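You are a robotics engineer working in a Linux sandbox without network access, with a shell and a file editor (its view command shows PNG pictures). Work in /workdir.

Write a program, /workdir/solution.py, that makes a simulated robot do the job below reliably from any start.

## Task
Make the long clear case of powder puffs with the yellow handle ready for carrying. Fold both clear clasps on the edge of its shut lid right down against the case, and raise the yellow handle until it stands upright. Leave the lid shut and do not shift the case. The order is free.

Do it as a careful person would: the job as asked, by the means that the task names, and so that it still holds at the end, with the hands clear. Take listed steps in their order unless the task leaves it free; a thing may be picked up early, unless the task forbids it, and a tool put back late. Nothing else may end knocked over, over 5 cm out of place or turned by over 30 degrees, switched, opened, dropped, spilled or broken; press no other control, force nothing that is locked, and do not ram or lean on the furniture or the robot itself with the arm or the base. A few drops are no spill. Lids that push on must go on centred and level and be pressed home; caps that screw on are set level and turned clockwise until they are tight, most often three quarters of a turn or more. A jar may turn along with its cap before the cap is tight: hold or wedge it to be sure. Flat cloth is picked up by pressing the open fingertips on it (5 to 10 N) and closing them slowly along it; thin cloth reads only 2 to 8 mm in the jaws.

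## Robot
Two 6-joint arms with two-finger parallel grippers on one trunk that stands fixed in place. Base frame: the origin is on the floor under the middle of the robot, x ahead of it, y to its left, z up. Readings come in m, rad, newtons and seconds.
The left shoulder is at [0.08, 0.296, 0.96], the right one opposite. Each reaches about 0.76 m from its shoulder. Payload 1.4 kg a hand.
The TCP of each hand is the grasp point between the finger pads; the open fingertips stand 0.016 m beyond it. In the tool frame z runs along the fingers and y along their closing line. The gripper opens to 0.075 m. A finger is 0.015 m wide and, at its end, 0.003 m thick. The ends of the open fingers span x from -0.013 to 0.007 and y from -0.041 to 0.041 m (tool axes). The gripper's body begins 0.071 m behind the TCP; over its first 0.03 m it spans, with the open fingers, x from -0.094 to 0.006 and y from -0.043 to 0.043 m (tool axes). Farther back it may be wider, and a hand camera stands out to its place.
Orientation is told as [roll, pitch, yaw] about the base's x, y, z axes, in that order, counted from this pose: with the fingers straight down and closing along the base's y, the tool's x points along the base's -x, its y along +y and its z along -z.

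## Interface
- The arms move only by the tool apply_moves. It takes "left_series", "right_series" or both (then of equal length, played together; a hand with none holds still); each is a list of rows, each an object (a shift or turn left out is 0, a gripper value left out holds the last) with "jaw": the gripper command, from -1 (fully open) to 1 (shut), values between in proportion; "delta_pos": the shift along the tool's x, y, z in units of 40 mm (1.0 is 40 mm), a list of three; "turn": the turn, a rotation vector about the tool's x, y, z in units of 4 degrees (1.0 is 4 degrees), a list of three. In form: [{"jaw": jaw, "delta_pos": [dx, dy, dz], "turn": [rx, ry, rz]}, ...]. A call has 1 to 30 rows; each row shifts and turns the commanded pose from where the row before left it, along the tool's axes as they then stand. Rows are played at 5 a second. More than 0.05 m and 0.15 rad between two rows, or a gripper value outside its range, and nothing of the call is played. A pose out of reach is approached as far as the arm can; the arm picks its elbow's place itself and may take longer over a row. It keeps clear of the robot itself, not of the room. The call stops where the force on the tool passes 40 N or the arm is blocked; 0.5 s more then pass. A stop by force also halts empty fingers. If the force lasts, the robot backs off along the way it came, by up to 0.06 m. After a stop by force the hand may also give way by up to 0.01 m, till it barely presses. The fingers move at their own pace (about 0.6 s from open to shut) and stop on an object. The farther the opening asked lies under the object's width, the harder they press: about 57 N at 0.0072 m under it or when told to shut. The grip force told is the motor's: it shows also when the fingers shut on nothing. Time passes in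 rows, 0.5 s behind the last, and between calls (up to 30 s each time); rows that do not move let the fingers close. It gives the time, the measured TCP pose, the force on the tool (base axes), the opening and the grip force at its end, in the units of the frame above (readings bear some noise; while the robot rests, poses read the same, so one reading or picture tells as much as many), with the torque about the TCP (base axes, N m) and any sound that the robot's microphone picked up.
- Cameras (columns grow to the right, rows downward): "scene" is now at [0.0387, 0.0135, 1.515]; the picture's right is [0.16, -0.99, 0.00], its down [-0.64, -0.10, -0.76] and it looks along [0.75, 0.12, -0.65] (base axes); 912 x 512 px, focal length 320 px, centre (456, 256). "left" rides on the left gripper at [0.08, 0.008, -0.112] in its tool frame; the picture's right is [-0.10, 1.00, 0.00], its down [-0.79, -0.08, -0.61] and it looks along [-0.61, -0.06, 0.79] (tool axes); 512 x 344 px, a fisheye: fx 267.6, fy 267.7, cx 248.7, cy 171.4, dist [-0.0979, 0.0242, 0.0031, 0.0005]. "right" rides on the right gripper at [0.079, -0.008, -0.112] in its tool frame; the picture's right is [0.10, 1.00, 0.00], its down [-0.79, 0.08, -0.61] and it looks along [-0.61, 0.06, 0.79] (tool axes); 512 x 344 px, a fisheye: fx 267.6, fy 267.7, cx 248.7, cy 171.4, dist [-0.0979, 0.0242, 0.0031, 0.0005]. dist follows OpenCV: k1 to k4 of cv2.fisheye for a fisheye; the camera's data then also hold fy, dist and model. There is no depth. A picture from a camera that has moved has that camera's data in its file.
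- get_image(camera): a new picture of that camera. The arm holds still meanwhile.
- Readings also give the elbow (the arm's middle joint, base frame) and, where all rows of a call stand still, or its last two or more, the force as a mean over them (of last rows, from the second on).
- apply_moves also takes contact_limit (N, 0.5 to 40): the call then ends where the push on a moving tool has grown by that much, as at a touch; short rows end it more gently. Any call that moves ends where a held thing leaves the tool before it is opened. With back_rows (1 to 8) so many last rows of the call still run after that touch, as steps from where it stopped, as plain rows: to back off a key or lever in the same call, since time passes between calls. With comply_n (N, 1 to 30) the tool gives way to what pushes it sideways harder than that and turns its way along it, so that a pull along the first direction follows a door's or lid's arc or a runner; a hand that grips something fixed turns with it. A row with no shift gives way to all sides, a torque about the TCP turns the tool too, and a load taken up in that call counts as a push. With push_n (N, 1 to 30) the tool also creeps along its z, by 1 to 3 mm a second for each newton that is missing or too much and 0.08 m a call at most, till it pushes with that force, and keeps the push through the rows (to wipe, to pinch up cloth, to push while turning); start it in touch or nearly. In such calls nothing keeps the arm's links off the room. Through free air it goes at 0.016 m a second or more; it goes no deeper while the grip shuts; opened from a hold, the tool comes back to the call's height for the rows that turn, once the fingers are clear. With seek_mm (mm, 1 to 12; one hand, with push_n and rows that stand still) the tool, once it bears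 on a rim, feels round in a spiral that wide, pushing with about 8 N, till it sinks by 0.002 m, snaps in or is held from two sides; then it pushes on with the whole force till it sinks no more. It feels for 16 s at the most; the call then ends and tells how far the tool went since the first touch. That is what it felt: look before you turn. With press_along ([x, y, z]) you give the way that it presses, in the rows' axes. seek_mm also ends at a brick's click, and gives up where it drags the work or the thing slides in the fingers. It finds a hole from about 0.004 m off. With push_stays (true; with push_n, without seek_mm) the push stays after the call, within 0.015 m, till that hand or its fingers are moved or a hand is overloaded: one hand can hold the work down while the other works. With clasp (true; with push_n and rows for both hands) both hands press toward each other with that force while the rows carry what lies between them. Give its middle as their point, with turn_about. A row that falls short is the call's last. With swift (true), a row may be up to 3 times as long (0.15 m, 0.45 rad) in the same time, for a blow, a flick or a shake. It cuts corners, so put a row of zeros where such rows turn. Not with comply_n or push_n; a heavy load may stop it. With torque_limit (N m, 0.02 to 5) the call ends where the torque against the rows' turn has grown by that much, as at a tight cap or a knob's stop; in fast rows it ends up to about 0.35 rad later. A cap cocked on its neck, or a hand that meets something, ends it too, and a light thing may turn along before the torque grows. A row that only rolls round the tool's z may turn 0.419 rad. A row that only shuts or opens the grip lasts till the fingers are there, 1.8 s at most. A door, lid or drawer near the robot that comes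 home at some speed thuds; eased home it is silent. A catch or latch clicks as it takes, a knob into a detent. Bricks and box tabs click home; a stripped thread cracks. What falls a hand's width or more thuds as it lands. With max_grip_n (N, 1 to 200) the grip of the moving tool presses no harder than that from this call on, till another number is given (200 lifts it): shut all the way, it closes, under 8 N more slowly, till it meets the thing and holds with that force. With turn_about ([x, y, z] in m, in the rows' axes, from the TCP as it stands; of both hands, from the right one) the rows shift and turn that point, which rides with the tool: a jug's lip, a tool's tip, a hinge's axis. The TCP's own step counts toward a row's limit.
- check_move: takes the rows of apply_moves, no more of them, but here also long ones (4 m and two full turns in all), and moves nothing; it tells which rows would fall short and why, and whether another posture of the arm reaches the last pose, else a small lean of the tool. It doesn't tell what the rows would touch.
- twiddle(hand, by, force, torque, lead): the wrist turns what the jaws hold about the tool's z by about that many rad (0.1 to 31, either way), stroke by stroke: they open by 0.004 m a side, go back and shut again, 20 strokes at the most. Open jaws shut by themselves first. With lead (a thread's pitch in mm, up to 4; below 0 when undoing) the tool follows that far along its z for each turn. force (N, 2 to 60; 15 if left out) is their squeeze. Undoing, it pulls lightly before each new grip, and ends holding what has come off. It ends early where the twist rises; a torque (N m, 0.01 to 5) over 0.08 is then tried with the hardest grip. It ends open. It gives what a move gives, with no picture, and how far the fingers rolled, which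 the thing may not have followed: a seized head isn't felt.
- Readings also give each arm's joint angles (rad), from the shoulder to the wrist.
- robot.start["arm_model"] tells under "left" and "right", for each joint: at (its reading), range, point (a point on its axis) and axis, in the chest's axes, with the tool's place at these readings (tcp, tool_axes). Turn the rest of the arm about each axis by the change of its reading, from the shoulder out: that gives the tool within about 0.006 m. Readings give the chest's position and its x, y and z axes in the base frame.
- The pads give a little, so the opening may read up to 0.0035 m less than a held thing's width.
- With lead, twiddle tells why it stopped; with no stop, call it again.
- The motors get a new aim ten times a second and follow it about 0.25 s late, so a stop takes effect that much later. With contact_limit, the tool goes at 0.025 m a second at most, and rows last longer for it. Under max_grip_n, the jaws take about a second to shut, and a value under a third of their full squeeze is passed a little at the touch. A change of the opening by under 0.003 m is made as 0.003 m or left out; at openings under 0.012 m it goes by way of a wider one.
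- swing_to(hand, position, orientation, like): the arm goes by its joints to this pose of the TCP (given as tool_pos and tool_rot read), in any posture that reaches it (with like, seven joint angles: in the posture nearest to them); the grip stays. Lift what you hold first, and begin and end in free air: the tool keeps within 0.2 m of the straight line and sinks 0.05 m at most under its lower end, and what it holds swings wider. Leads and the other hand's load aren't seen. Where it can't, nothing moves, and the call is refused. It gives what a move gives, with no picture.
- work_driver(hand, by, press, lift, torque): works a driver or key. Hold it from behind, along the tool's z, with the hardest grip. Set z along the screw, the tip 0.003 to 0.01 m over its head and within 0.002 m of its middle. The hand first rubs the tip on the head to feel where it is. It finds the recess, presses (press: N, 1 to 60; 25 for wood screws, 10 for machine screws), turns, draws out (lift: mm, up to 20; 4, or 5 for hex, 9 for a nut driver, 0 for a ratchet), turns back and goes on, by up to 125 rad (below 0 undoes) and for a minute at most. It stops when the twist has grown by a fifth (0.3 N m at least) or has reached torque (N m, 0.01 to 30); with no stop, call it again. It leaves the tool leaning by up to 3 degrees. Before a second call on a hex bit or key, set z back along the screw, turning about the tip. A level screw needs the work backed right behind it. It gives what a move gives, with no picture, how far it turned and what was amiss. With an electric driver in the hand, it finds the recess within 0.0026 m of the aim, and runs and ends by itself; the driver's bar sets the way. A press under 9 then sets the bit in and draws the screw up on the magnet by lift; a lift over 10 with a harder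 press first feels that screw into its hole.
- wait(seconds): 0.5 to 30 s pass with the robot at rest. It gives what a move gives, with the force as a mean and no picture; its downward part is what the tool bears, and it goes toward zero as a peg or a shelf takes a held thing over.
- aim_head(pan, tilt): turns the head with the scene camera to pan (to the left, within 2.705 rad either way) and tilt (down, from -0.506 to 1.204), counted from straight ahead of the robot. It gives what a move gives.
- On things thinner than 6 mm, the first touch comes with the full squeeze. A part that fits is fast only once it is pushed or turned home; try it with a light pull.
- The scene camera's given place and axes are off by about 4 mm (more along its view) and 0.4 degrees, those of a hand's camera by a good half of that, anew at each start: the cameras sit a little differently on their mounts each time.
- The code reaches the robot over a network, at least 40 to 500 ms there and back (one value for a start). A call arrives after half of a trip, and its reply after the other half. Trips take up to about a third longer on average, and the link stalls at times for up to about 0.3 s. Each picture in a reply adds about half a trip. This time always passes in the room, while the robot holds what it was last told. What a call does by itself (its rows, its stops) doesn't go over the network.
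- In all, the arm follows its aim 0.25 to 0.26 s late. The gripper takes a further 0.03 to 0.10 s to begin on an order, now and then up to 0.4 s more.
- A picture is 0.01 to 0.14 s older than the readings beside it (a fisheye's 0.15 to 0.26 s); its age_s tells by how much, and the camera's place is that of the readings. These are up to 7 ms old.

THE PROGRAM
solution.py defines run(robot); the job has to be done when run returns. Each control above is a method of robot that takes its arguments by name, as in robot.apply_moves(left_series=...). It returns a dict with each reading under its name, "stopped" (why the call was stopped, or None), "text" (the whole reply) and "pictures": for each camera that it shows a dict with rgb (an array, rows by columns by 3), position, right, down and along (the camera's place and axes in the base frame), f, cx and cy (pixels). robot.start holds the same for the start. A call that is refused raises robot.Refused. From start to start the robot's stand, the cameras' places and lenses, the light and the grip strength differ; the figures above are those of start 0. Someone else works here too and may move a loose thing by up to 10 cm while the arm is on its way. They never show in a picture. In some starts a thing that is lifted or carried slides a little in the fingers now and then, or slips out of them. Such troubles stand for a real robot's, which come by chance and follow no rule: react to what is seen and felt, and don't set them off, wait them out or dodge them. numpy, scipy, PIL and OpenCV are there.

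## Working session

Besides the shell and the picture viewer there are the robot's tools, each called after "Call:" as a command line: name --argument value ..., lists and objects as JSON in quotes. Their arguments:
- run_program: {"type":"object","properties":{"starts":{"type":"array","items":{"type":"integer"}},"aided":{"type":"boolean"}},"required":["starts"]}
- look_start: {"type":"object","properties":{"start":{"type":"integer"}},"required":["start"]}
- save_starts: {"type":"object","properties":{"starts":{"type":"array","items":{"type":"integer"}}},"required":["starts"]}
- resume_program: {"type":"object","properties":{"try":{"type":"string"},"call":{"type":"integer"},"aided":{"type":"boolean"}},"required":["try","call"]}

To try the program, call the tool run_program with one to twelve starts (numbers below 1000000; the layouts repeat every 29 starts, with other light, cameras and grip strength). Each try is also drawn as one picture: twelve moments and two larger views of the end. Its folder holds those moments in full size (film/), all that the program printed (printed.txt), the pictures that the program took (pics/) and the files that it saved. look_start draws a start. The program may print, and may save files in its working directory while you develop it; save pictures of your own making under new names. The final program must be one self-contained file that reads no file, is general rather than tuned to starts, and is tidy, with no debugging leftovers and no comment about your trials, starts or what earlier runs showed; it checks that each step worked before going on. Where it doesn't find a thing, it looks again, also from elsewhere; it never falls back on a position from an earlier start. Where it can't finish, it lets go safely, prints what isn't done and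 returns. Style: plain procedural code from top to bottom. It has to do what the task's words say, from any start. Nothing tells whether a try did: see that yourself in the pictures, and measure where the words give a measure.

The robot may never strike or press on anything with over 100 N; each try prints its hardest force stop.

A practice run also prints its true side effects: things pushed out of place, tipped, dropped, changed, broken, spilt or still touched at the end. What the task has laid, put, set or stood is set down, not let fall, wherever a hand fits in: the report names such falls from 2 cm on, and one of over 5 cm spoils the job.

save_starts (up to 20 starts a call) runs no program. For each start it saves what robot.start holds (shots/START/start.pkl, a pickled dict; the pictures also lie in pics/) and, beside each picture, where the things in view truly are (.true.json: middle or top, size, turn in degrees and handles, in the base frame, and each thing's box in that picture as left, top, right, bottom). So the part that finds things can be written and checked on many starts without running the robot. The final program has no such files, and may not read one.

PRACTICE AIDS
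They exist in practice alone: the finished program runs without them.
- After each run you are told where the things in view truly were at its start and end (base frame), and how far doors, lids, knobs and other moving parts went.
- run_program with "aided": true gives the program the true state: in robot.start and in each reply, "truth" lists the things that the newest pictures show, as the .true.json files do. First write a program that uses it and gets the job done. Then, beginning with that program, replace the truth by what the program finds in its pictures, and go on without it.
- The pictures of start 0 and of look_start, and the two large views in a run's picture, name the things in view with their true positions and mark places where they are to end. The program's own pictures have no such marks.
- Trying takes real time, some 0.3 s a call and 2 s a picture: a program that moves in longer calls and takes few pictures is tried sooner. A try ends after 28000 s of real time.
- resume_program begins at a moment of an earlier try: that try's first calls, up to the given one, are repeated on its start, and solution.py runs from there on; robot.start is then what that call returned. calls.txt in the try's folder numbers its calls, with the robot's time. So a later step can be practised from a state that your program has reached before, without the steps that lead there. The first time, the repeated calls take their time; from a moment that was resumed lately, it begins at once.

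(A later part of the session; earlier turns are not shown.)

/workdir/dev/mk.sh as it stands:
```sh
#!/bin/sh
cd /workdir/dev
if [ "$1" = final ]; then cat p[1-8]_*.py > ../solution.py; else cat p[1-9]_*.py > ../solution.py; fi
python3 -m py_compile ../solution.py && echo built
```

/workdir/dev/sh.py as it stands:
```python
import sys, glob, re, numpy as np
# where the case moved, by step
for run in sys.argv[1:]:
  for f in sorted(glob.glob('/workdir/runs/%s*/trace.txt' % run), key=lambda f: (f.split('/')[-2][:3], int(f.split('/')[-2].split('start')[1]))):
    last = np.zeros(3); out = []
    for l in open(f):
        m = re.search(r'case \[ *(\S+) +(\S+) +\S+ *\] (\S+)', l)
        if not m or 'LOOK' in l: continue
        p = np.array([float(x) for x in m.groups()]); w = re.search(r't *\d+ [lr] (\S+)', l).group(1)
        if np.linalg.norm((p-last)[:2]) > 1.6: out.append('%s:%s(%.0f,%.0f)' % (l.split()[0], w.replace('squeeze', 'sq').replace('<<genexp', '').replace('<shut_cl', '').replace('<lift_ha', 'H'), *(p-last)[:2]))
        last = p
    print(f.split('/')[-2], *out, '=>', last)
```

```bash
cd /workdir; sed -n 2,42p runs/038_start3163/trace.txt | cut -c1-175; ls runs/037_start3163; python3 dev/sh.py 038
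```

```text
  2 t  4 l move<park       tip [-425.6   28.8  143.6] off [-2.1  1.5 -1.5] F [ 1. -0.  2.] gap 75.0 G0 | case [0. 0. 0.] 0.0 H -0 C [74.8 75. ] L -0
  3 t  7 r move<settle     tip [  -0.7 -101.7   77. ] off [-0.7 -1.7 -3. ] F [-1. -2.  1.] gap 75.0 G0 | case [0. 0. 0.] 0.0 H -0 C [74.8 75. ] L -0
  4 t  8 r move<settle     tip [  -0.5 -100.8   78.4] off [-0.5 -0.8 -1.6] F [ 0.  0. -1.] gap 75.0 G0 | case [0. 0. 0.] 0.0 H -0 C [74.8 75. ] L -0
  5   LOOK survey<shut_cl  tip [  -1.3 -114.3   78.7] ok sup 92 mis 0.41 H -0 err [  3.8  -2.5 -11.9] [-2.5 -1.7 -1.5] | case [0. 0. 0.] 0.0 H -0 C [74.8 74.8] L -0
  7 t 13 r move<settle     tip [-80.6 -43.6  47.1] off [ 1.9 -0.4 -1. ] F [-1. -1.  1.] gap 68.0 G0 | case [0. 0. 0.] 0.0 H -0 C [74.8 74.8] L -0
  8   LOOK shut_cl         tip [-78.5 -41.2  47.6] ok sup 81 mis 0.44 H -0 err [  8.5   0.7 -16.8] [-2.5 -2.7 -1.6] | case [0. 0. 0.] 0.0 H -0 C [74.8 74.8] L -0
  9 t 14 r move<settle     tip [-81.8 -39.6  24.7] off [ 0.7 -0.4  0.7] F [-0. -0.  2.] gap 68.0 G0 | case [0. 0. 0.] 0.0 H -0 C [74.8 74.8] L -0
 10   LOOK shut_cl         tip [-82.  -38.9  25.2] ok sup 68 mis 0.40 H -0 err [  9.5   0.6 -16.5] [-2.4 -2.8 -1.6] | case [0. 0. 0.] 0.0 H -0 C [74.8 74.8] L -0
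 11 t 18 r move<<genexp    tip [-81.2 -30.7 -11.8] off [ 1.3 -0.5  0.2] F [ 0. -5.  1.] gap 68.0 G0 | case [0. 0. 0.] -0.4 H -0 C [11.1 74.8] L -0
 12 t 22 r move<<genexp    tip [-82.  -34.6 -24.2] off [0.5 1.6 2.8] F [ 0. -3.  2.] gap 68.0 G0 | case [0. 0. 0.] -0.4 H -0 C [11.2 74.8] L -0
 13 t 25 r press<squeeze   tip [-83.  -43.1 -37.1] off [ -0.5  -6.9 -10.1] F [-1.  0. 21.] gap 68.9 G5 | case [0. 0. 0.] -0.4 H -0 C [11.2 74.8] L -0 E153,92
 14 t 31 r grip<squeeze    tip [-82.1 -41.1 -36.2] off [ 0.4 -4.9 -9.3] F [-2. -3. 20.] gap 64.3 G16 | case [0. 0. 0.] -0.4 H -0 C [10.1 74.8] L -0 E151,94
 15 t 33 r grip<squeeze    tip [-82.3 -40.6 -36.4] off [ 0.2 -4.4 -9.4] F [-1. -0. 20.] gap 63.8 G30 | case [0. 0. 0.] -0.4 H -0 C [ 9.2 74.8] L -0 E151,91
 16 t 34 r grip<squeeze    tip [-81.7 -40.4 -36.3] off [ 0.8 -4.2 -9.3] F [-2. -3. 21.] gap 63.5 G41 | case [0.  1.4 0. ] -0.4 H -0 C [ 8.1 74.8] L -0 E152,89
 17 t 36 r press<squeeze   tip [-85.1 -40.8 -41.6] off [ -2.6  -4.6 -14.6] F [-0. -2. 23.] gap 61.0 G38 | case [0.  1.4 0. ] -0.4 H -0 C [-0.  74.8] L -0 heard: click E160,97
 18 t 37 r grip<squeeze    tip [-85.3 -40.8 -41.8] off [ -2.8  -4.7 -14.9] F [-1. -1. 23.] gap 61.3 G12 | case [0.  1.4 0. ] -0.4 H -0 C [-0.  74.8] L -0 E159,96
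 19 t 40 r press<squeeze   tip [-81.6 -32.2 -27.9] off [ 0.9  4.  -0.9] F [-2. -4.  7.] gap 61.2 G12 | case [0.  1.4 0. ] -0.4 H -0 C [-0.  74.8] L -0 E52,22
 20 t 41 r grip<squeeze    tip [-81.5 -32.  -28.2] off [ 1.   4.2 -1.2] F [-1. -1.  7.] gap 63.8 G2 | case [0.  1.4 0. ] -0.4 H -0 C [-0.  74.8] L -0 E52,22
 21 t 43 r press<squeeze   tip [-81.2 -30.7 -24.9] off [1.3 5.5 2.1] F [1. 2. 0.] gap 63.5 G0 | case [0.  1.4 0. ] -0.4 H -0 C [-0.  74.8] L -0
 22 t 44 r grip<squeeze    tip [-81.8 -30.6 -25.1] off [0.7 5.5 1.9] F [ 0. -0.  1.] gap 68.5 G0 | case [0.  1.4 0. ] -0.4 H -0 C [-0.  74.8] L -0
 23 t 46 r move<shut_cl    tip [-83.4 -49.1  38.1] off [-0.9  0.   0.1] F [-1. -1. -2.] gap 68.5 G0 | case [0.  1.4 0. ] -0.4 H -0 C [-0.  74.8] L -0
 25 t 49 r move<settle     tip [ 70.6 -44.3  50.1] off [ 1.1 -1.1  2.1] F [-3. -6. -0.] gap 68.5 G0 | case [0.  1.4 0. ] -0.4 H -0 C [-0.  74.8] L -0
 26   LOOK shut_cl         tip [ 63.7 -41.3  45.9] ok sup 53 mis 0.52 H -0 err [  1.2   1.  -13.2] [-3.1 -1.9 -1.6] | case [0.  1.4 0. ] -0.4 H -0 C [-0.  74.7] L -0
 27 t 51 r move<settle     tip [ 69.6 -39.2  23.3] off [ 0.1 -0.  -0.7] F [2. 3. 2.] gap 68.5 G0 | case [0.  1.4 0. ] -0.4 H -0 C [-0.  74.7] L -0
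 28   LOOK shut_cl         tip [ 68.8 -37.8  24. ] ok sup 51 mis 0.47 H -0 err [  1.2   1.  -12.5] [-3.1 -1.8 -1.5] | case [0.  1.4 0. ] -0.4 H -0 C [-0.  74.7] L -0
 29 t 54 r move<<genexp    tip [ 69.  -32.1 -11.8] off [-0.5 -2.   0.2] F [-5. -8.  1.] gap 68.5 G0 | case [0.  1.4 0. ] -0.4 H -0 C [-0.  10.7] L -0
 30 t 58 r move<<genexp    tip [ 70.6 -33.9 -23.2] off [1.1 2.3 3.8] F [-2. -5.  2.] gap 68.5 G0 | case [0.  1.4 0. ] -0.4 H -0 C [-0. 11.] L -0
 31 t 61 r press<squeeze   tip [ 69.1 -41.  -35.6] off [-0.4 -4.8 -8.6] F [ 1.  1. 20.] gap 69.4 G5 | case [0.  1.4 0. ] -0.4 H -0 C [-0. 11.] L -0 E151,93
 32 t 67 r grip<squeeze    tip [ 69.4 -39.3 -35. ] off [-0.1 -3.1 -8.1] F [-3. -1. 21.] gap 65.8 G17 | case [0.  1.4 0. ] -0.4 H -0 C [-0.  9.] L -0 E151,91
 33 t 68 r grip<squeeze    tip [ 69.5 -39.1 -35.1] off [ 0.  -2.9 -8.1] F [-3. -3. 20.] gap 65.3 G31 | case [0.  1.4 0. ] -0.4 H -0 C [-0.   7.8] L -0 E150,93
 34 t 70 r grip<squeeze    tip [ 70.7 -37.2 -34.2] off [ 1.2 -1.  -7.2] F [-2. -2. 20.] gap 60.0 G42 | case [1.4 5.7 0. ] -0.4 H -0 C [-0. -0.] L -0 heard: click E151,92
 35 t 72 r press<squeeze   tip [ 69.  -40.3 -38.6] off [ -0.5  -4.1 -11.6] F [-1. -4. 23.] gap 56.4 G32 | case [1.4 5.7 0. ] -0.4 H -0 C [-0. -0.] L -0 E168,97
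 36 t 74 r grip<squeeze    tip [ 69.2 -40.1 -37.9] off [ -0.3  -4.  -11. ] F [-1. -2. 24.] gap 56.6 G12 | case [1.4 5.7 0. ] -0.4 H -0 C [-0. -0.] L -0 E169,95
 37 t 76 r press<squeeze   tip [ 72.2 -33.7 -24.7] off [2.7 2.4 2.3] F [2. 1. 9.] gap 56.4 G10 | case [1.4 5.7 0. ] -0.4 H -0 C [-0. -0.] L -0 E61,23
 38 t 78 r grip<squeeze    tip [ 72.1 -33.2 -25.6] off [2.6 3.  1.3] F [-2. -4.  7.] gap 58.9 G2 | case [0.7 6.4 0. ] 0.0 H -0 C [-0. -0.] L -0 E58,26
 39 t 79 r press<squeeze   tip [ 72.  -31.1 -22.5] off [2.5 5.1 4.5] F [-2. -6.  3.] gap 58.7 G1 | case [1.4 7.1 0. ] 0.0 H -0 C [-0. -0.] L -0
 40 t 80 r grip<squeeze    tip [ 71.6 -31.8 -24.6] off [2.1 4.4 2.4] F [-2. -4.  1.] gap 67.7 G0 | case [1.4 7.1 0. ] 0.0 H -0 C [-0. -0.] L -0
 41 t 83 r move<shut_cl    tip [ 68.9 -48.2  37. ] off [-0.6  1.  -1. ] F [-0. -1. -2.] gap 67.6 G0 | case [1.4 7.1 0. ] 0.0 H -0 C [-0. -0.] L -0
 42 t 88 r move<park       tip [  85.1 -500.   177.1] off [1.3 1.3 2.4] F [2. 2. 1.] gap 74.6 G0 | case [1.4 7.1 0. ] 0.0 H -0 C [-0. -0.] L -0
 43 t 91 l move<settle     tip [-100.3   -1.3   77.7] off [-0.3 -1.3 -2.3] F [-3. -2. -1.] gap 75.0 G0 | case [1.4 7.1 0. ] 0.0 H -0 C [-0. -0.] L -0
 44   LOOK survey<raise_h  tip [-103.5  -17.2   96.4] ok sup 50 mis 0.56 H -0 err [-1.4 -2.5 -0.9] [1.4 0.9 1.8] | case [1.4 7.1 0. ] 0.0 H -0 C [-0. -0.] L -0
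calls.txt
film
film.png
pics
printed.txt
solution.py
038_start3163 34:grip<sq(1,4) 55:moveH(3,1) => [4.2 9.9 0.4]
```

```bash
cd /workdir/dev && ./mk.sh final && cmp ../solution.py keep/final2.py && echo same; wc -l ../solution.py; cat p5_job.py
```

```text
built
same
698 ../solution.py


# The job

def facing(yaw, tilt):
    """Hand axes in the case's frame: yaw 0 faces the clasps, tilt counts from straight down (degrees)."""
    return turn(Z, np.radians(yaw + 90)) @ turn(Y, -np.radians(tilt)) @ DOWN


def at(case, point, rot):
    """A pose given in the case's frame, in the base frame."""
    return place(case, np.asarray(point, float)), case["rot"] @ rot


def ease(arm, poses):
    """The least room in any joint at these poses and a little farther out, up to a comfortable amount."""
    farther = [(tip + 0.03 * (tip - arm["point"][0]), rot) for tip, rot in poses]
    return min(0.25, *(inverse(arm, tip, rot, arm["at"])[1] for tip, rot in poses + farther))


def find_case(robot, arms, like, pictures):
    """Searches the given pictures for the case, then looks around with the hands out of the way."""
    case = best_fit([fit for pic in pictures for fit in search(pic, like)], 50)
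    if case:
        return case
    for arm in arms:
        park(robot, arm)
    for pan, tilt in ((0, 0.9), (-0.7, 0.9), (0.7, 0.9), (0, 0.6)):
        robot.aim_head(pan=pan, tilt=tilt)
        case = best_fit([fit for name in ("scene", "left", "right") for fit in search(picture(robot, name), like)], 45)
        if case:
            return case
    return None


def survey(robot, arms, arm, case, yaw, handles=()):
    """Brings a hand near the case, with the other one out of the way, and finds the case in its camera."""
    for other in arms:
        if other is not arm:
            park(robot, other)
    point = 0.08 * Z - 0.1 * turn(Z, np.radians(yaw)) @ Y
    for tilt in (40, 30, 45, 40):
        settle(robot, arm, at(case, point, facing(yaw, tilt)), FULL_OPENING)
        if not look(robot, arm, case, True, handles):
            park(robot, arm)
            case.update(find_case(robot, arms, case, [picture(robot, "scene")]) or {})
        elif np.linalg.norm(local(case, arm["tip"]) - point) < 0.05:
            return True
    return False


def hover(robot, arm, case, points, rot, opening, handles=()):
    """Closes in on the last of these points, with a new look at each; False if the case isn't as expected."""
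    for point, slack in zip(points, [0.03] * (len(points) - 1) + [0.01]):
        if not (settle(robot, arm, at(case, point, rot), opening) and look(robot, arm, case, handles=handles)):
            return False
        if np.linalg.norm(local(case, arm["tip"]) - point) > slack:
            return False
    return True


def clasp_posture(robot, arms, case, side):
    """The arm and the hand's axes for a clasp: fingers closing across the case, the rear one higher."""
    def poses(rot):
        return [at(case, [side * CLASP_X, -0.035, z], rot) for z in (0.045, -0.025)]

    choices = [(arm, facing(0, 32) @ turn(Z, roll * np.pi / 2) @ turn(Y, -np.radians(lean)))
               for roll in (1, -1) for arm in arms[::-roll] for lean in (0, 10, -10, 20, -20, 30, -30, -40)]
    choices.sort(key=lambda c: -ease(c[0], poses(c[1])))
    for arm, rot in choices:
        # Pressing takes a command far below the lid, which must keep clear of the robot's body as well.
        path = [arm["command"], *poses(rot)]
        q = inverse(arm, *path[-1], arm["at"])[0]
        path.append(forward(arm, q + wind_up(arm, q, -32 * Z, path[-1][0] + 0.03 * case["rot"][:, 1]))[:2])
        if "body" not in robot.check_move(**{arm["name"] + "_series": rows_through(path)})["text"]:
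            return arm, rot
    return choices[0]


def squeeze_clasp(robot, arm, case, upward):
    """Presses the upper fingertip on the lid, squeezes the clasp home with the lower one and lets go."""
    def upper_tip():
        return arm["tip"] + arm["rot"] @ upward * arm["gap"] / 2

    clicks = arm["clicks"]
    going = local(case, upper_tip())[2] < LID_TOP + 0.008 and press(robot, arm, -24 * Z, upper_tip())
    for squeeze in (20, 32, 44):
        if going and arm["clicks"] == clicks and arm["gap"] > 0.058:
            going = grip(robot, arm, 0.05, squeeze)
    # The clasp's lip swings down as it closes. The hand follows it, or the case would rock.
    # A stiff clasp also takes a shove, as little as will do, or the upper fingertip would slip.
    for degrees, shove in ((3, 2), (2, 2), (2, 4.5), (1.5, 7)):
        force = case["rot"] @ [0, shove * (arm["clicks"] == clicks), -25]
        going = going and press(robot, arm, force, upper_tip(), np.radians(degrees) * case["rot"][:, 0])
        if arm["clicks"] > clicks or arm["gap"] < 0.052:
            break
    # Fingers that spring open under the full press would drag the case along.
    if going and grip(robot, arm, 0.05, 12):
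        press(robot, arm, -6 * Z, upper_tip())
    grip(robot, arm, arm["gap"] + 0.002)
    press(robot, arm, 0 * Z, upper_tip())
    grip(robot, arm, PINCH)


def shut_clasp(robot, arms, case, side, seen_by):
    """Folds a clasp down and squeezes it until it clicks; returns the arm that did it, or None."""
    for _ in range(5):
        arm, rot = clasp_posture(robot, arms, case, side)
        if seen_by is not arm:
            if not survey(robot, arms, arm, case, 0):
                continue
            arm, rot = clasp_posture(robot, [arm], case, side)
        upward = Y * np.sign(rot[2, 1])

        def lower_tip(*path):
            to_hand = rot @ (upward * PINCH / 2 + 0.0065 * X) + 0.005 * abs(rot[2, 0]) * Z
            return [to_hand + [side * (CLASP_X + 0.002), y, z] for y, z in path]

        seen_by, clicks = None, arm["clicks"]
        if not hover(robot, arm, case, lower_tip((-0.072, 0.03), (-0.068, 0.006)), rot, PINCH):
            continue
        fold = lower_tip((-0.068, -0.01), (-0.067, -0.019), (-0.064, -0.025), (-0.059, -0.03))
        round_lip = lower_tip((-0.068, -0.02), (-0.086, -0.014), (-0.077, -0.026), (-0.07, -0.035),
                              (-0.0655, -0.0395), (-0.065, -0.045))
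        case["clasps"][side > 0] = CLASP_CATCH
        if all(move(robot, arm, [at(case, point, rot) for point in path], step=0.005) for path in (fold, round_lip)):
            squeeze_clasp(robot, arm, case, upward)
        away = [local(case, arm["tip"]) + [0, -0.012, 0.016], *lower_tip((-0.078, 0.02))]
        move(robot, arm, [at(case, point, rot) for point in away], step=0.01)
        if arm["clicks"] > clicks:
            case["clasps"][side > 0] = 0.0
            return arm
    return None


def handle_posture(arms, case):
    """The arm, the yaw and the hand's axes for the handle: from one end of the case, closing across the bar."""
    def poses(rot):
        return [at(case, s @ Y * HANDLE_REACH + z * Z, s @ rot) for s in (np.eye(3), turn(X, LIFT)) for z in (0, 0.03)]

    choices = [(arm, yaw, facing(yaw, tilt)) for tilt in (38, 45, 30, 20) for yaw in (-90, 90) for arm in arms]
    return max(choices, key=lambda c: ease(c[0], poses(c[2])))


def lift_handle(robot, arm, case, rot):
    """Pinches the handle's bar and turns the hand with it, well up; False if it didn't get that far."""
    bar = np.array([0, HANDLE_REACH - 0.0015, LID_TOP])
    begin, end = turn(X, case["handle"]), turn(X, LIFT)
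    # The hand's pose reads differently once it has turned, so look at the case from there first.
    if not hover(robot, arm, case, [end @ bar + 0.02 * Z, end @ bar + 0.005 * Z], end @ rot, 0.03):
        return False
    turned = dict(case)
    if not hover(robot, arm, case, [begin @ bar + 0.035 * Z, begin @ (bar + 0.016 * Z)], begin @ rot, 0.028):
        return False
    # The fingers come down just wide enough for the bar, so that the outer one stays on top of the lid.
    if move(robot, arm, [at(case, begin @ (bar - 0.004 * Z), begin @ rot)], 0.023, step=0.005):
        grip(robot, arm, 0.007, 20)
    done = 0.008 < arm["gap"] < 0.013
    if done:
        tip, axes, path = local(case, arm["tip"]), case["rot"].T @ arm["rot"], []
        for share in np.linspace(0, 1, 9)[1:]:
            swing = turn(X, share * (LIFT - case["handle"]))
            (p0, r0), (p1, r1) = (at(seen, swing @ tip, swing @ axes) for seen in (case, turned))
            # The camera judges depth less well, and the pull tends to drag the case away and toward its hinge.
            change = case["rot"] @ ((p1 - p0) @ case["rot"] * [0.8, 1, 1] - [0.0025 * rot[0, 2], 0.0035, 0])
            path.append((p0 + share * change, turn(Rot.from_matrix(r1 @ r0.T).as_rotvec(), share) @ r0))
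        done = move(robot, arm, path, step=0.008)
        case["handle"] = LIFT
    grip(robot, arm, 0.03)
    move(robot, arm, [(arm["tip"] - 0.012 * arm["rot"][:, 2] + 0.008 * Z, arm["rot"])], step=0.01)
    return done


def push_handle(robot, arm, case, rot, offset):
    """Pushes the raised handle upright with the fingertip on the side that it leans to."""
    lean, side = abs(np.cos(case["handle"])), np.sign(np.cos(case["handle"]))
    y, z = 0.042 * lean + 0.008, min(0.042 * np.sin(case["handle"]) - 0.012, 0.026)
    path = [(y, z), (min(y, 0.018), 0.028), (0.003 + side * offset, 0.03)]
    move(robot, arm, [at(case, [0, side * (y - PUSH / 2), z], rot) for y, z in path], PUSH, step=0.004)
    move(robot, arm, [at(case, [0, -0.01 * side, 0.03], rot)], step=0.008)


def raise_handle(robot, arms, case):
    """Lifts the handle and pushes it on until it is seen to stand upright."""
    handles, seen, offset = (), False, 0.0
    for _ in range(10):
        if not seen:
            arm, yaw, rot = handle_posture(arms, case)
            if not survey(robot, arms, arm, case, yaw, handles):
                continue
        handles, pushing = tuple(np.radians([0, 50, 85, 115])), seen and case["handle"] > np.radians(42)
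        if pushing:
            push_handle(robot, arm, case, rot, offset)
        elif case["handle"] <= np.radians(42) and not lift_handle(robot, arm, case, rot):
            seen = False
            continue
        seen = hover(robot, arm, case, [np.array([0, 0.01, 0.055])], rot, PUSH, handles)
        if seen and abs(np.degrees(case["handle"]) - 90) < 3.5:
            return True
        if seen and pushing:
            offset -= np.clip(0.028 * np.cos(case["handle"]), -0.004, 0.004)
    return False


def run(robot):
    arms = [new_arm(robot.start, hand) for hand in ("left", "right")]
    undone = ["shut the left clasp", "shut the right clasp", "raise the handle"]
    like = dict(pos=0.8 * Z, rot=np.eye(3), handle=0.0, clasps=[CLASP_OPEN, CLASP_OPEN])
    try:
        case = find_case(robot, arms, like, [prepare(pic) for pic in robot.start["pictures"].values()])
        if case is None:
            print("The case with the yellow handle is nowhere to be seen.")
        else:
            # The clasps come first: they keep the lid shut while the handle is pulled.
            arm = None
            for side, name in ((-1, "left"), (1, "right")):
                arm = shut_clasp(robot, arms, case, side, arm)
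                if arm:
                    undone.remove(f"shut the {name} clasp")
            if raise_handle(robot, arms, case):
                undone.remove("raise the handle")
    except Exception as trouble:
        print("Giving up:", repr(trouble))
        for arm in arms:
            press(robot, arm, 0 * Z, arm["tip"])
            grip(robot, arm, arm["gap"] + 0.02)
    for arm in arms:
        park(robot, arm)
    print("Not done: " + ", ".join(undone) if undone else "Both clasps clicked shut and the handle stands upright.")
```

```bash
cd /workdir/dev && cat p1_head.py p4_arm.py; cat p9_log.py; cat mk.sh sm.py sh.py sq.sh
```

```text
"""Makes the clear case ready for carrying: snaps its two clasps shut and raises its handle.

The case is light and the arms are soft and read their own pose only roughly. So every step is
planned from the working hand's own camera, and a clasp is squeezed between two fingers of one
hand: one fingertip presses on the lid, which also holds the case still, the other closes the clasp.
"""
import cv2
import numpy as np
from scipy.ndimage import gaussian_filter1d, map_coordinates
from scipy.optimize import least_squares
from scipy.spatial.transform import Rotation as Rot

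X, Y, Z = np.eye(3)

# The case's own frame: origin midway between the handle's pivots, x along the case (to the
# right when facing the clasps), y toward the lid's hinge, z up. Lengths in m.
# A case is a dict: pos and rot place this frame, handle and clasps are angles in rad.
HANDLE_SPAN, HANDLE_REACH = 0.054, 0.036  # half the bar's length, and its distance from the pivots
LID_TOP = -0.005
LID_EDGE = (0.1318, 0.0476, -0.0067)  # half length, half width, height
RIM = (0.1329, 0.0486, -0.0217)
DIVIDER_PITCH, DIVIDER_TOP = 0.0435, -0.023
CLASP_X = 0.074
CLASP_PLATE = np.array([[-0.0158, -0.0526, -0.0093], [-0.0158, -0.0733, -0.0163],
                        [0.0158, -0.0733, -0.0163], [0.0158, -0.0526, -0.0093]])  # its corners when open
CLASP_PIVOT = np.array([0.0, -0.053, -0.013])
CLASP_OPEN = np.radians(75)
CLASP_CATCH = np.radians(11)  # where a folded clasp meets its catch

# The arms. A hand's place is that of the point between its fingertips.
JOINTS = [0, 1, 3, 4, 5, 6]  # the readings of the six joints that move
STIFFNESS = np.array([80.0, 80.0, 80.0, 11.0, 10.0, 10.0])  # N m per rad, shoulder to wrist
FRICTION = np.array([0.003, 0.013, 0.007, 0.005, 0.007, 0.005])  # rad by which a joint trails
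MOST_WIND_UP = 0.17  # rad from command to joint; a little more, and the upper arm counts as blocked
DOWN = np.diag([-1.0, 1.0, -1.0])
TIP = np.array([0.005, 0.0, 0.016])  # from the TCP, in tool axes
FULL_OPENING = 0.075
PINCH = 0.068  # the opening that spans a clasp and the lid
PUSH = 0.06  # the opening while one finger pushes the handle
LIFT = np.radians(55)  # how far the handle is lifted in the grip




# Moving the arms

def new_arm(start, hand):
    """What is known of an arm: its joints' axes, its readings and what it was last commanded."""
    model = start["arm_model"][hand]
    arm = {key: np.array(model[key], float)[JOINTS] for key in ("at", "range", "point", "axis")}
    arm["axis"] /= np.linalg.norm(arm["axis"], axis=1, keepdims=True)
    arm["point"] += start["chest position"]
    arm["home_rot"] = Rot.from_matrix(np.array(model["tool_axes"]).T).as_matrix()
    arm["home_tip"] = np.array(model["tcp"]) + start["chest position"] + arm["home_rot"] @ TIP
    arm.update(name=hand, q=arm["at"], way=np.zeros(6), bias=np.zeros(6), load=np.zeros(6), clicks=0)
    take_readings(arm, start)
    arm["command"] = arm["tip"], arm["rot"]
    arm["camera_errors"] = [camera_error(prepare(start["pictures"][hand]), arm)]
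    return arm


def forward(arm, q):
    """The hand's place, its axes and the Jacobian at these joint angles."""
    rot, shift, points, axes = np.eye(3), np.zeros(3), [], []
    turns = Rot.from_rotvec(arm["axis"] * (q - arm["at"])[:, None]).as_matrix()
    for point, axis, joint in zip(arm["point"], arm["axis"], turns):
        points.append(rot @ point + shift)
        axes.append(rot @ axis)
        shift = shift + rot @ (point - joint @ point)
        rot = rot @ joint
    tip = rot @ arm["home_tip"] + shift
    return tip, rot @ arm["home_rot"], np.vstack([np.cross(axes, tip - points).T, np.transpose(axes)])


def inverse(arm, tip, rot, q):
    """Joint angles near q for a pose, and how far they are from their ends (below 0: out of reach)."""
    low, high = arm["range"].T
    for _ in range(40):
        p, r, jacobian = forward(arm, q)
        error = np.r_[tip - p, 0.2 * Rot.from_matrix(rot @ r.T).as_rotvec()]
        if np.linalg.norm(error) < 3e-5:
            return q, min((q - low).min(), (high - q).min())
        jacobian[3:] *= 0.2
        step = np.linalg.solve(jacobian.T @ jacobian + 1e-4 * np.eye(6), jacobian.T @ error)
        q = np.clip(q + step * min(1, 0.4 / np.abs(step).max()), low, high)
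    return q, -np.linalg.norm(error)


def take_readings(arm, reply):
    hand = arm["name"]
    arm["rot"] = Rot.from_euler("xyz", reply[hand + "_tool_rot"]).as_matrix() @ DOWN
    arm["tip"] = np.array(reply[hand + "_tool_pos"]) + arm["rot"] @ TIP
    arm["q"] = inverse(arm, arm["tip"], arm["rot"], np.array(reply[hand + "_joint angles"])[JOINTS])[0]
    arm["gap"] = reply[hand + "_finger_gap"]
    arm["clicks"] += "click" in reply.get("text", "")


def between(start, end, step, swing):
    """Poses from start to end, at most step (m) and swing (rad) apart."""
    (p0, r0), (p1, r1) = start, end
    rotation = Rot.from_matrix(r1 @ r0.T).as_rotvec()
    count = int(max(np.linalg.norm(p1 - p0) / step, np.linalg.norm(rotation) / swing)) + 1
    return [(p0 + (p1 - p0) * k / count, turn(rotation, k / count) @ r0) for k in range(1, count + 1)]


def rows_through(poses):
    """The rows that take the hand from each of these poses to the next."""
    return [dict(delta_pos=(r0.T @ (p1 - r1 @ TIP - p0 + r0 @ TIP) / 0.04).tolist(),
                 turn=(Rot.from_matrix(r0.T @ r1).as_rotvec(degrees=True) / 4).tolist())
            for (p0, r0), (p1, r1) in zip(poses, poses[1:])]


def play(robot, arm, commands, opening=None, step=0.035, **options):
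    """Commands these poses one after the other; False if the arm was stopped or fell short."""
    jaw = {} if opening is None else {"jaw": max(-1, 1 - 2 * opening / FULL_OPENING)}
    poses = [arm["command"]]
    for command in commands:
        poses += between(poses[-1], command, step, 0.13)
    rows = [dict(row, **jaw) for row in rows_through(poses) + [{}]]
    for first in range(0, len(rows), 30):
        reply = robot.apply_moves(**{arm["name"] + "_series": rows[first:first + 30]}, **options)
        take_readings(arm, reply)
        arm["command"] = poses[:first + 31][-1]
        short = "out of reach" in reply["text"]
        if reply["stopped"] or short and not arm["load"].any():
            arm.update(command=forward(arm, arm["q"] + arm["bias"])[:2], way=np.zeros(6), load=np.zeros(6))
        if reply["stopped"] or short:
            return False
    return True


def move(robot, arm, path, opening=None, step=0.03):
    """Leads the hand through poses, with each joint commanded ahead of its friction."""
    poses, q, commands = [(arm["tip"], arm["rot"])], arm["q"], []
    for pose in path:
        poses += between(poses[-1], pose, step, min(0.11, 10 * step))
    for tip, rot in poses[1:]:
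        last, q = q, inverse(arm, tip, rot, q)[0]
        arm["way"] = np.clip(arm["way"] + (q - last) / 0.002, -1, 1)
        commands.append(forward(arm, q + FRICTION * arm["way"] + arm["bias"] + arm["load"])[:2])
    arm["goal"] = q
    return play(robot, arm, commands, opening)


def settle(robot, arm, pose, opening=None, step=0.03):
    """Moves through free air to a pose, and learns from what is left how the joints sag."""
    for _ in range(3):
        if not move(robot, arm, [pose], opening, step):
            return False
        miss = np.linalg.norm(arm["tip"] - pose[0])
        if miss > 0.008:
            arm["command"] = forward(arm, arm["q"] + FRICTION * arm["way"] + arm["bias"])[:2]
        else:
            arm["bias"] = np.clip(arm["bias"] + 0.4 * (arm["goal"] - arm["q"]), -0.025, 0.025)
        if miss < 0.003:
            break
    return True


def wind_up(arm, q, force, point):
    """How far the springy joints must be commanded beyond q for the hand to push with a force at a point."""
    tip, _, jacobian = forward(arm, q)
    return jacobian.T @ np.r_[force, np.cross(point - tip, force)] / STIFFNESS


def press(robot, arm, force, point, swing=np.zeros(3)):
    """Makes the hand push with this force at a point, or as hard as it may, and swing about that point."""
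    free = inverse(arm, *arm["command"], arm["q"] + arm["load"])[0] - arm["load"]
    tip, rot, _ = forward(arm, arm["q"])
    change = inverse(arm, point + turn(swing, 1) @ (tip - point), turn(swing, 1) @ rot, arm["q"])[0] - arm["q"]
    load = wind_up(arm, arm["q"] + change, force, point)
    while np.abs(free + load - arm["q"])[:3].max() > MOST_WIND_UP and np.abs(load).max() > 0.1:
        load = 0.98 * load
    count = int(max(np.abs(load - arm["load"]).max() / 0.028, np.linalg.norm(swing) / 0.01)) + 1
    ramp = np.linspace(free + arm["load"], free + change + load, count + 1)[1:]
    arm["load"] = load
    return play(robot, arm, [forward(arm, q)[:2] for q in ramp], step=0.02)


def grip(robot, arm, opening, force=200):
    return play(robot, arm, [arm["command"]], opening, max_grip_n=force)


def park(robot, arm):
    """Lifts the open hand clear and takes it back beside its shoulder."""
    side = 1 if arm["name"] == "left" else -1
    rest = np.array([0.26, 0.37 * side, 0.99])
    for _ in range(2):
        if np.linalg.norm(arm["tip"] - rest) > 0.03:
            lifted = arm["tip"] + 0.6 * max(0, rest[2] - arm["tip"][2]) * Z - 0.04 * arm["rot"][:, 2]
            move(robot, arm, [(lifted, arm["rot"]), (rest, turn(Z, 0.3 * side) @ DOWN)], FULL_OPENING)


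import pickle, traceback
np.set_printoptions(precision=1, suppress=True, linewidth=200)
LOG, OUT, S = [], [], dict(T={}, n=0)
def say(*a): OUT.append(' '.join(map(str, a)))
def true_case():
    T = S['T']
    if 'carry handle' not in T: return None
    h = T['carry handle']; u = np.array(h['axis']); u = u/np.linalg.norm(u)
    return dict(pos=np.array(h['pivot']), rot=np.array([u, np.cross(Z, u), Z]).T, handle=np.radians(h['now']), clasps=[np.radians(T[k]['now']) if k in T else CLASP_OPEN for k in ('left clasp', 'right clasp')])
def state():
    T = true_case()
    if T is None: return ''
    T0 = S.setdefault('T0', T)
    return '| case %s %.1f H %.0f C %s L %.0f' % ((T['pos']-T0['pos'])@T0['rot']*1000, np.degrees(Rot.from_matrix(T0['rot'].T@T['rot']).as_rotvec()[2]), np.degrees(T['handle']), np.degrees(T['clasps']), S['T'].get('puff case lid', {}).get('now', 0))
class Spy:
    def __init__(self, robot): self.robot = robot; self.start = robot.start; self.Refused = robot.Refused; self.note(robot.start)
    def note(self, r): S['T'].update({x['name']: x for x in r.get('truth', [])}); state()
    def __getattr__(self, name):
        def call(**kw):
            r = getattr(self.robot, name)(**kw); self.note(r); S['n'] += 1
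            if name == 'get_image': S['pic'] = r['pictures'][kw['camera']]
            else: S['r'] = r
            return r
        return call
import sys
def callers(): 
    f = sys._getframe(2); names = []
    while f.f_code.co_name not in ('run', 'logged_run') and len(names) < 3:
        if f.f_code.co_name not in ('hover',) and not f.f_code.co_name.startswith('logged'): names.append(f.f_code.co_name[:7])
        f = f.f_back
    return '<'.join(names[:2])
plain_play, plain_look, plain_run, plain_find = play, look, run, find_case
def logged_play(robot, arm, commands, opening=None, **kw):
    ok = plain_play(robot, arm, commands, opening, **kw); r = S['r']; h = arm['name']; c = S.get('case')
    extra = [l[:160] for l in r['text'].split('\n') if not l.startswith(('t:', 'left_', 'right_', 'chest', 'head', 'stops so far')) and 'joints allow' not in l]
    if c: say('%3d t%3.0f' % (S['n'], r['t']), h[0], '%-15s' % callers(), 'tip', local(c, arm['tip'])*1000, 'off', (arm['tip']-forward(arm, arm.get('goal', arm['q']))[0])@c['rot']*1000, 'F', (np.array(r[h+'_contact_force'])@c['rot']).round(), 'gap %.1f G%.0f' % (arm['gap']*1000, r[h+'_grasp_force']), state(), *extra, *(['E%d,%d' % tuple(1000*(inverse(arm, *arm['command'], arm['q']+arm['load'])[0]-arm['q'])[1:3])] if arm['load'].any() else []))
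    return ok
def logged_look(robot, arm, case, *a, **kw):
    S['case'] = case; before = dict(case, clasps=list(case['clasps'])); ok = plain_look(robot, arm, case, *a, **kw); T = true_case()
    LOG.append(dict(n=S['n'], who=callers(), pic=S['pic'], before=before, after=dict(case, clasps=list(case['clasps'])), ok=ok, T=T, tip=arm['tip'], rot=arm['rot'], q=arm['q'], kw=kw, a=a, hand=arm['name'], gap=arm['gap']))
    err = '' if T is None else 'err %s %s' % ((local(case, arm['tip'])-local(T, arm['tip']))*1000, np.degrees(Rot.from_matrix(case['rot'].T@T['rot']).as_rotvec()))
    say('%3d   LOOK' % S['n'], '%-15s' % callers(), 'tip', local(case, arm['tip'])*1000, 'ok' if ok else 'FAILED', 'sup %.0f mis %.2f H %.0f' % (case['support'], case['misfit'], np.degrees(case['handle'])), err, state())
    return ok
def logged_find(*a):
    c = plain_find(*a); S.setdefault('case', c); say('find', c and (c['pos']*1000, round(c['support']))); return c
play, look, find_case = logged_play, logged_look, logged_find
def logged_run(robot):
    try: plain_run(Spy(robot))
    except Exception: say(traceback.format_exc()); print(traceback.format_exc()[-600:])
    open('trace.txt', 'w').write('\n'.join(OUT)+'\n'); pickle.dump(dict(start=dict(robot.start, pictures=None), looks=LOG), open('looks.pkl', 'wb'))
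run = logged_run
#!/bin/sh
cd /workdir/dev
if [ "$1" = final ]; then cat p[1-8]_*.py > ../solution.py; else cat p[1-9]_*.py > ../solution.py; fi
python3 -m py_compile ../solution.py && echo built
import sys, glob, re
for run in sys.argv[1:]:
  for f in sorted(glob.glob('/workdir/runs/%s*/trace.txt' % run), key=lambda f: (f.split('/')[-2][:3], int(f.split('/')[-2].split('start')[1]))):
    L = [re.sub(r' E-?\d+,-?\d+$', '', l) for l in open(f).read().split('\n')]; out = []; prev = None
    for l in L:
        if 'LOOK' in l:
            m = re.search(r'(ok|FAILED) sup (\d+)', l); out.append(('' if m.group(1) == 'ok' else 'X') + m.group(2) + ('/H' + re.search(r'mis \S+ H (\S+)', l).group(1) if 'raise_h' in l.split('tip')[0].split('<')[0] else ''))
        elif 'click' in l: out.append('click@G%s%s' % (re.search(r' G(\d+)', l).group(1), '(swing)' if ' press<' in l else ''))
        elif 'Traceback' in l: out.append('CRASH')
        elif re.search(r'L -?\d+ \S', l) or ('| case' not in l and re.search(r'G\d+ +\S', l)): out.append('[' + re.sub(r'.*(L -?\d+|G\d+) ', '', l)[:60] + ']')
    sh = [float(re.search(r'case \[ *(\S+) +(\S+)', l).group(2)) for l in L if '| case' in l]
    last = [l for l in L if '| case' in l]
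    print(f.split('/')[-2], ' '.join(out), '|', re.sub(' +', ' ', last[-1].split('|')[1][:70]) if last else '', 'max %.1f' % max(sh) if sh else '')
import sys, glob, re, numpy as np
# where the case moved, by step
for run in sys.argv[1:]:
  for f in sorted(glob.glob('/workdir/runs/%s*/trace.txt' % run), key=lambda f: (f.split('/')[-2][:3], int(f.split('/')[-2].split('start')[1]))):
    last = np.zeros(3); out = []
    for l in open(f):
        m = re.search(r'case \[ *(\S+) +(\S+) +\S+ *\] (\S+)', l)
        if not m or 'LOOK' in l: continue
        p = np.array([float(x) for x in m.groups()]); w = re.search(r't *\d+ [lr] (\S+)', l).group(1)
        if np.linalg.norm((p-last)[:2]) > 1.6: out.append('%s:%s(%.0f,%.0f)' % (l.split()[0], w.replace('squeeze', 'sq').replace('<<genexp', '').replace('<shut_cl', '').replace('<lift_ha', 'H'), *(p-last)[:2]))
        last = p
    print(f.split('/')[-2], *out, '=>', last)
#!/bin/sh
# squeeze summary
cd /workdir/dev; ./tr.sh "squeeze" "$@" | sed 's/off \[[^]]*\]//; s/ H -0//; s/ L -*0//; s/<squeeze//; s/<shut_cl//' | awk '/==/{print; next} /G[2-9][0-9]|click|stop|short/{print; p=1; next} /gap 6[78].* G0/{print}' | cut -c1-150
```

```bash
cd /workdir && ls; ls runs 2>/dev/null | tail -30; ls -d */ 
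```

```text
__pycache__
dev
pics
runs
shots
solution.py
start0
summ.py
v
035_start339
035_start369
035_start400
035_start431
035_start461
035_start491
035_start521
035_start527
035_start573
035_start583
035_start613
036_start1
036_start24
036_start30
036_start33
036_start5
036_start613
037_start2901
037_start2933
037_start2965
037_start3000
037_start3016
037_start3051
037_start3079
037_start3108
037_start3154
037_start3163
037_start3200
037_start3231
038_start3163
__pycache__/
dev/
pics/
runs/
shots/
start0/
v/
```

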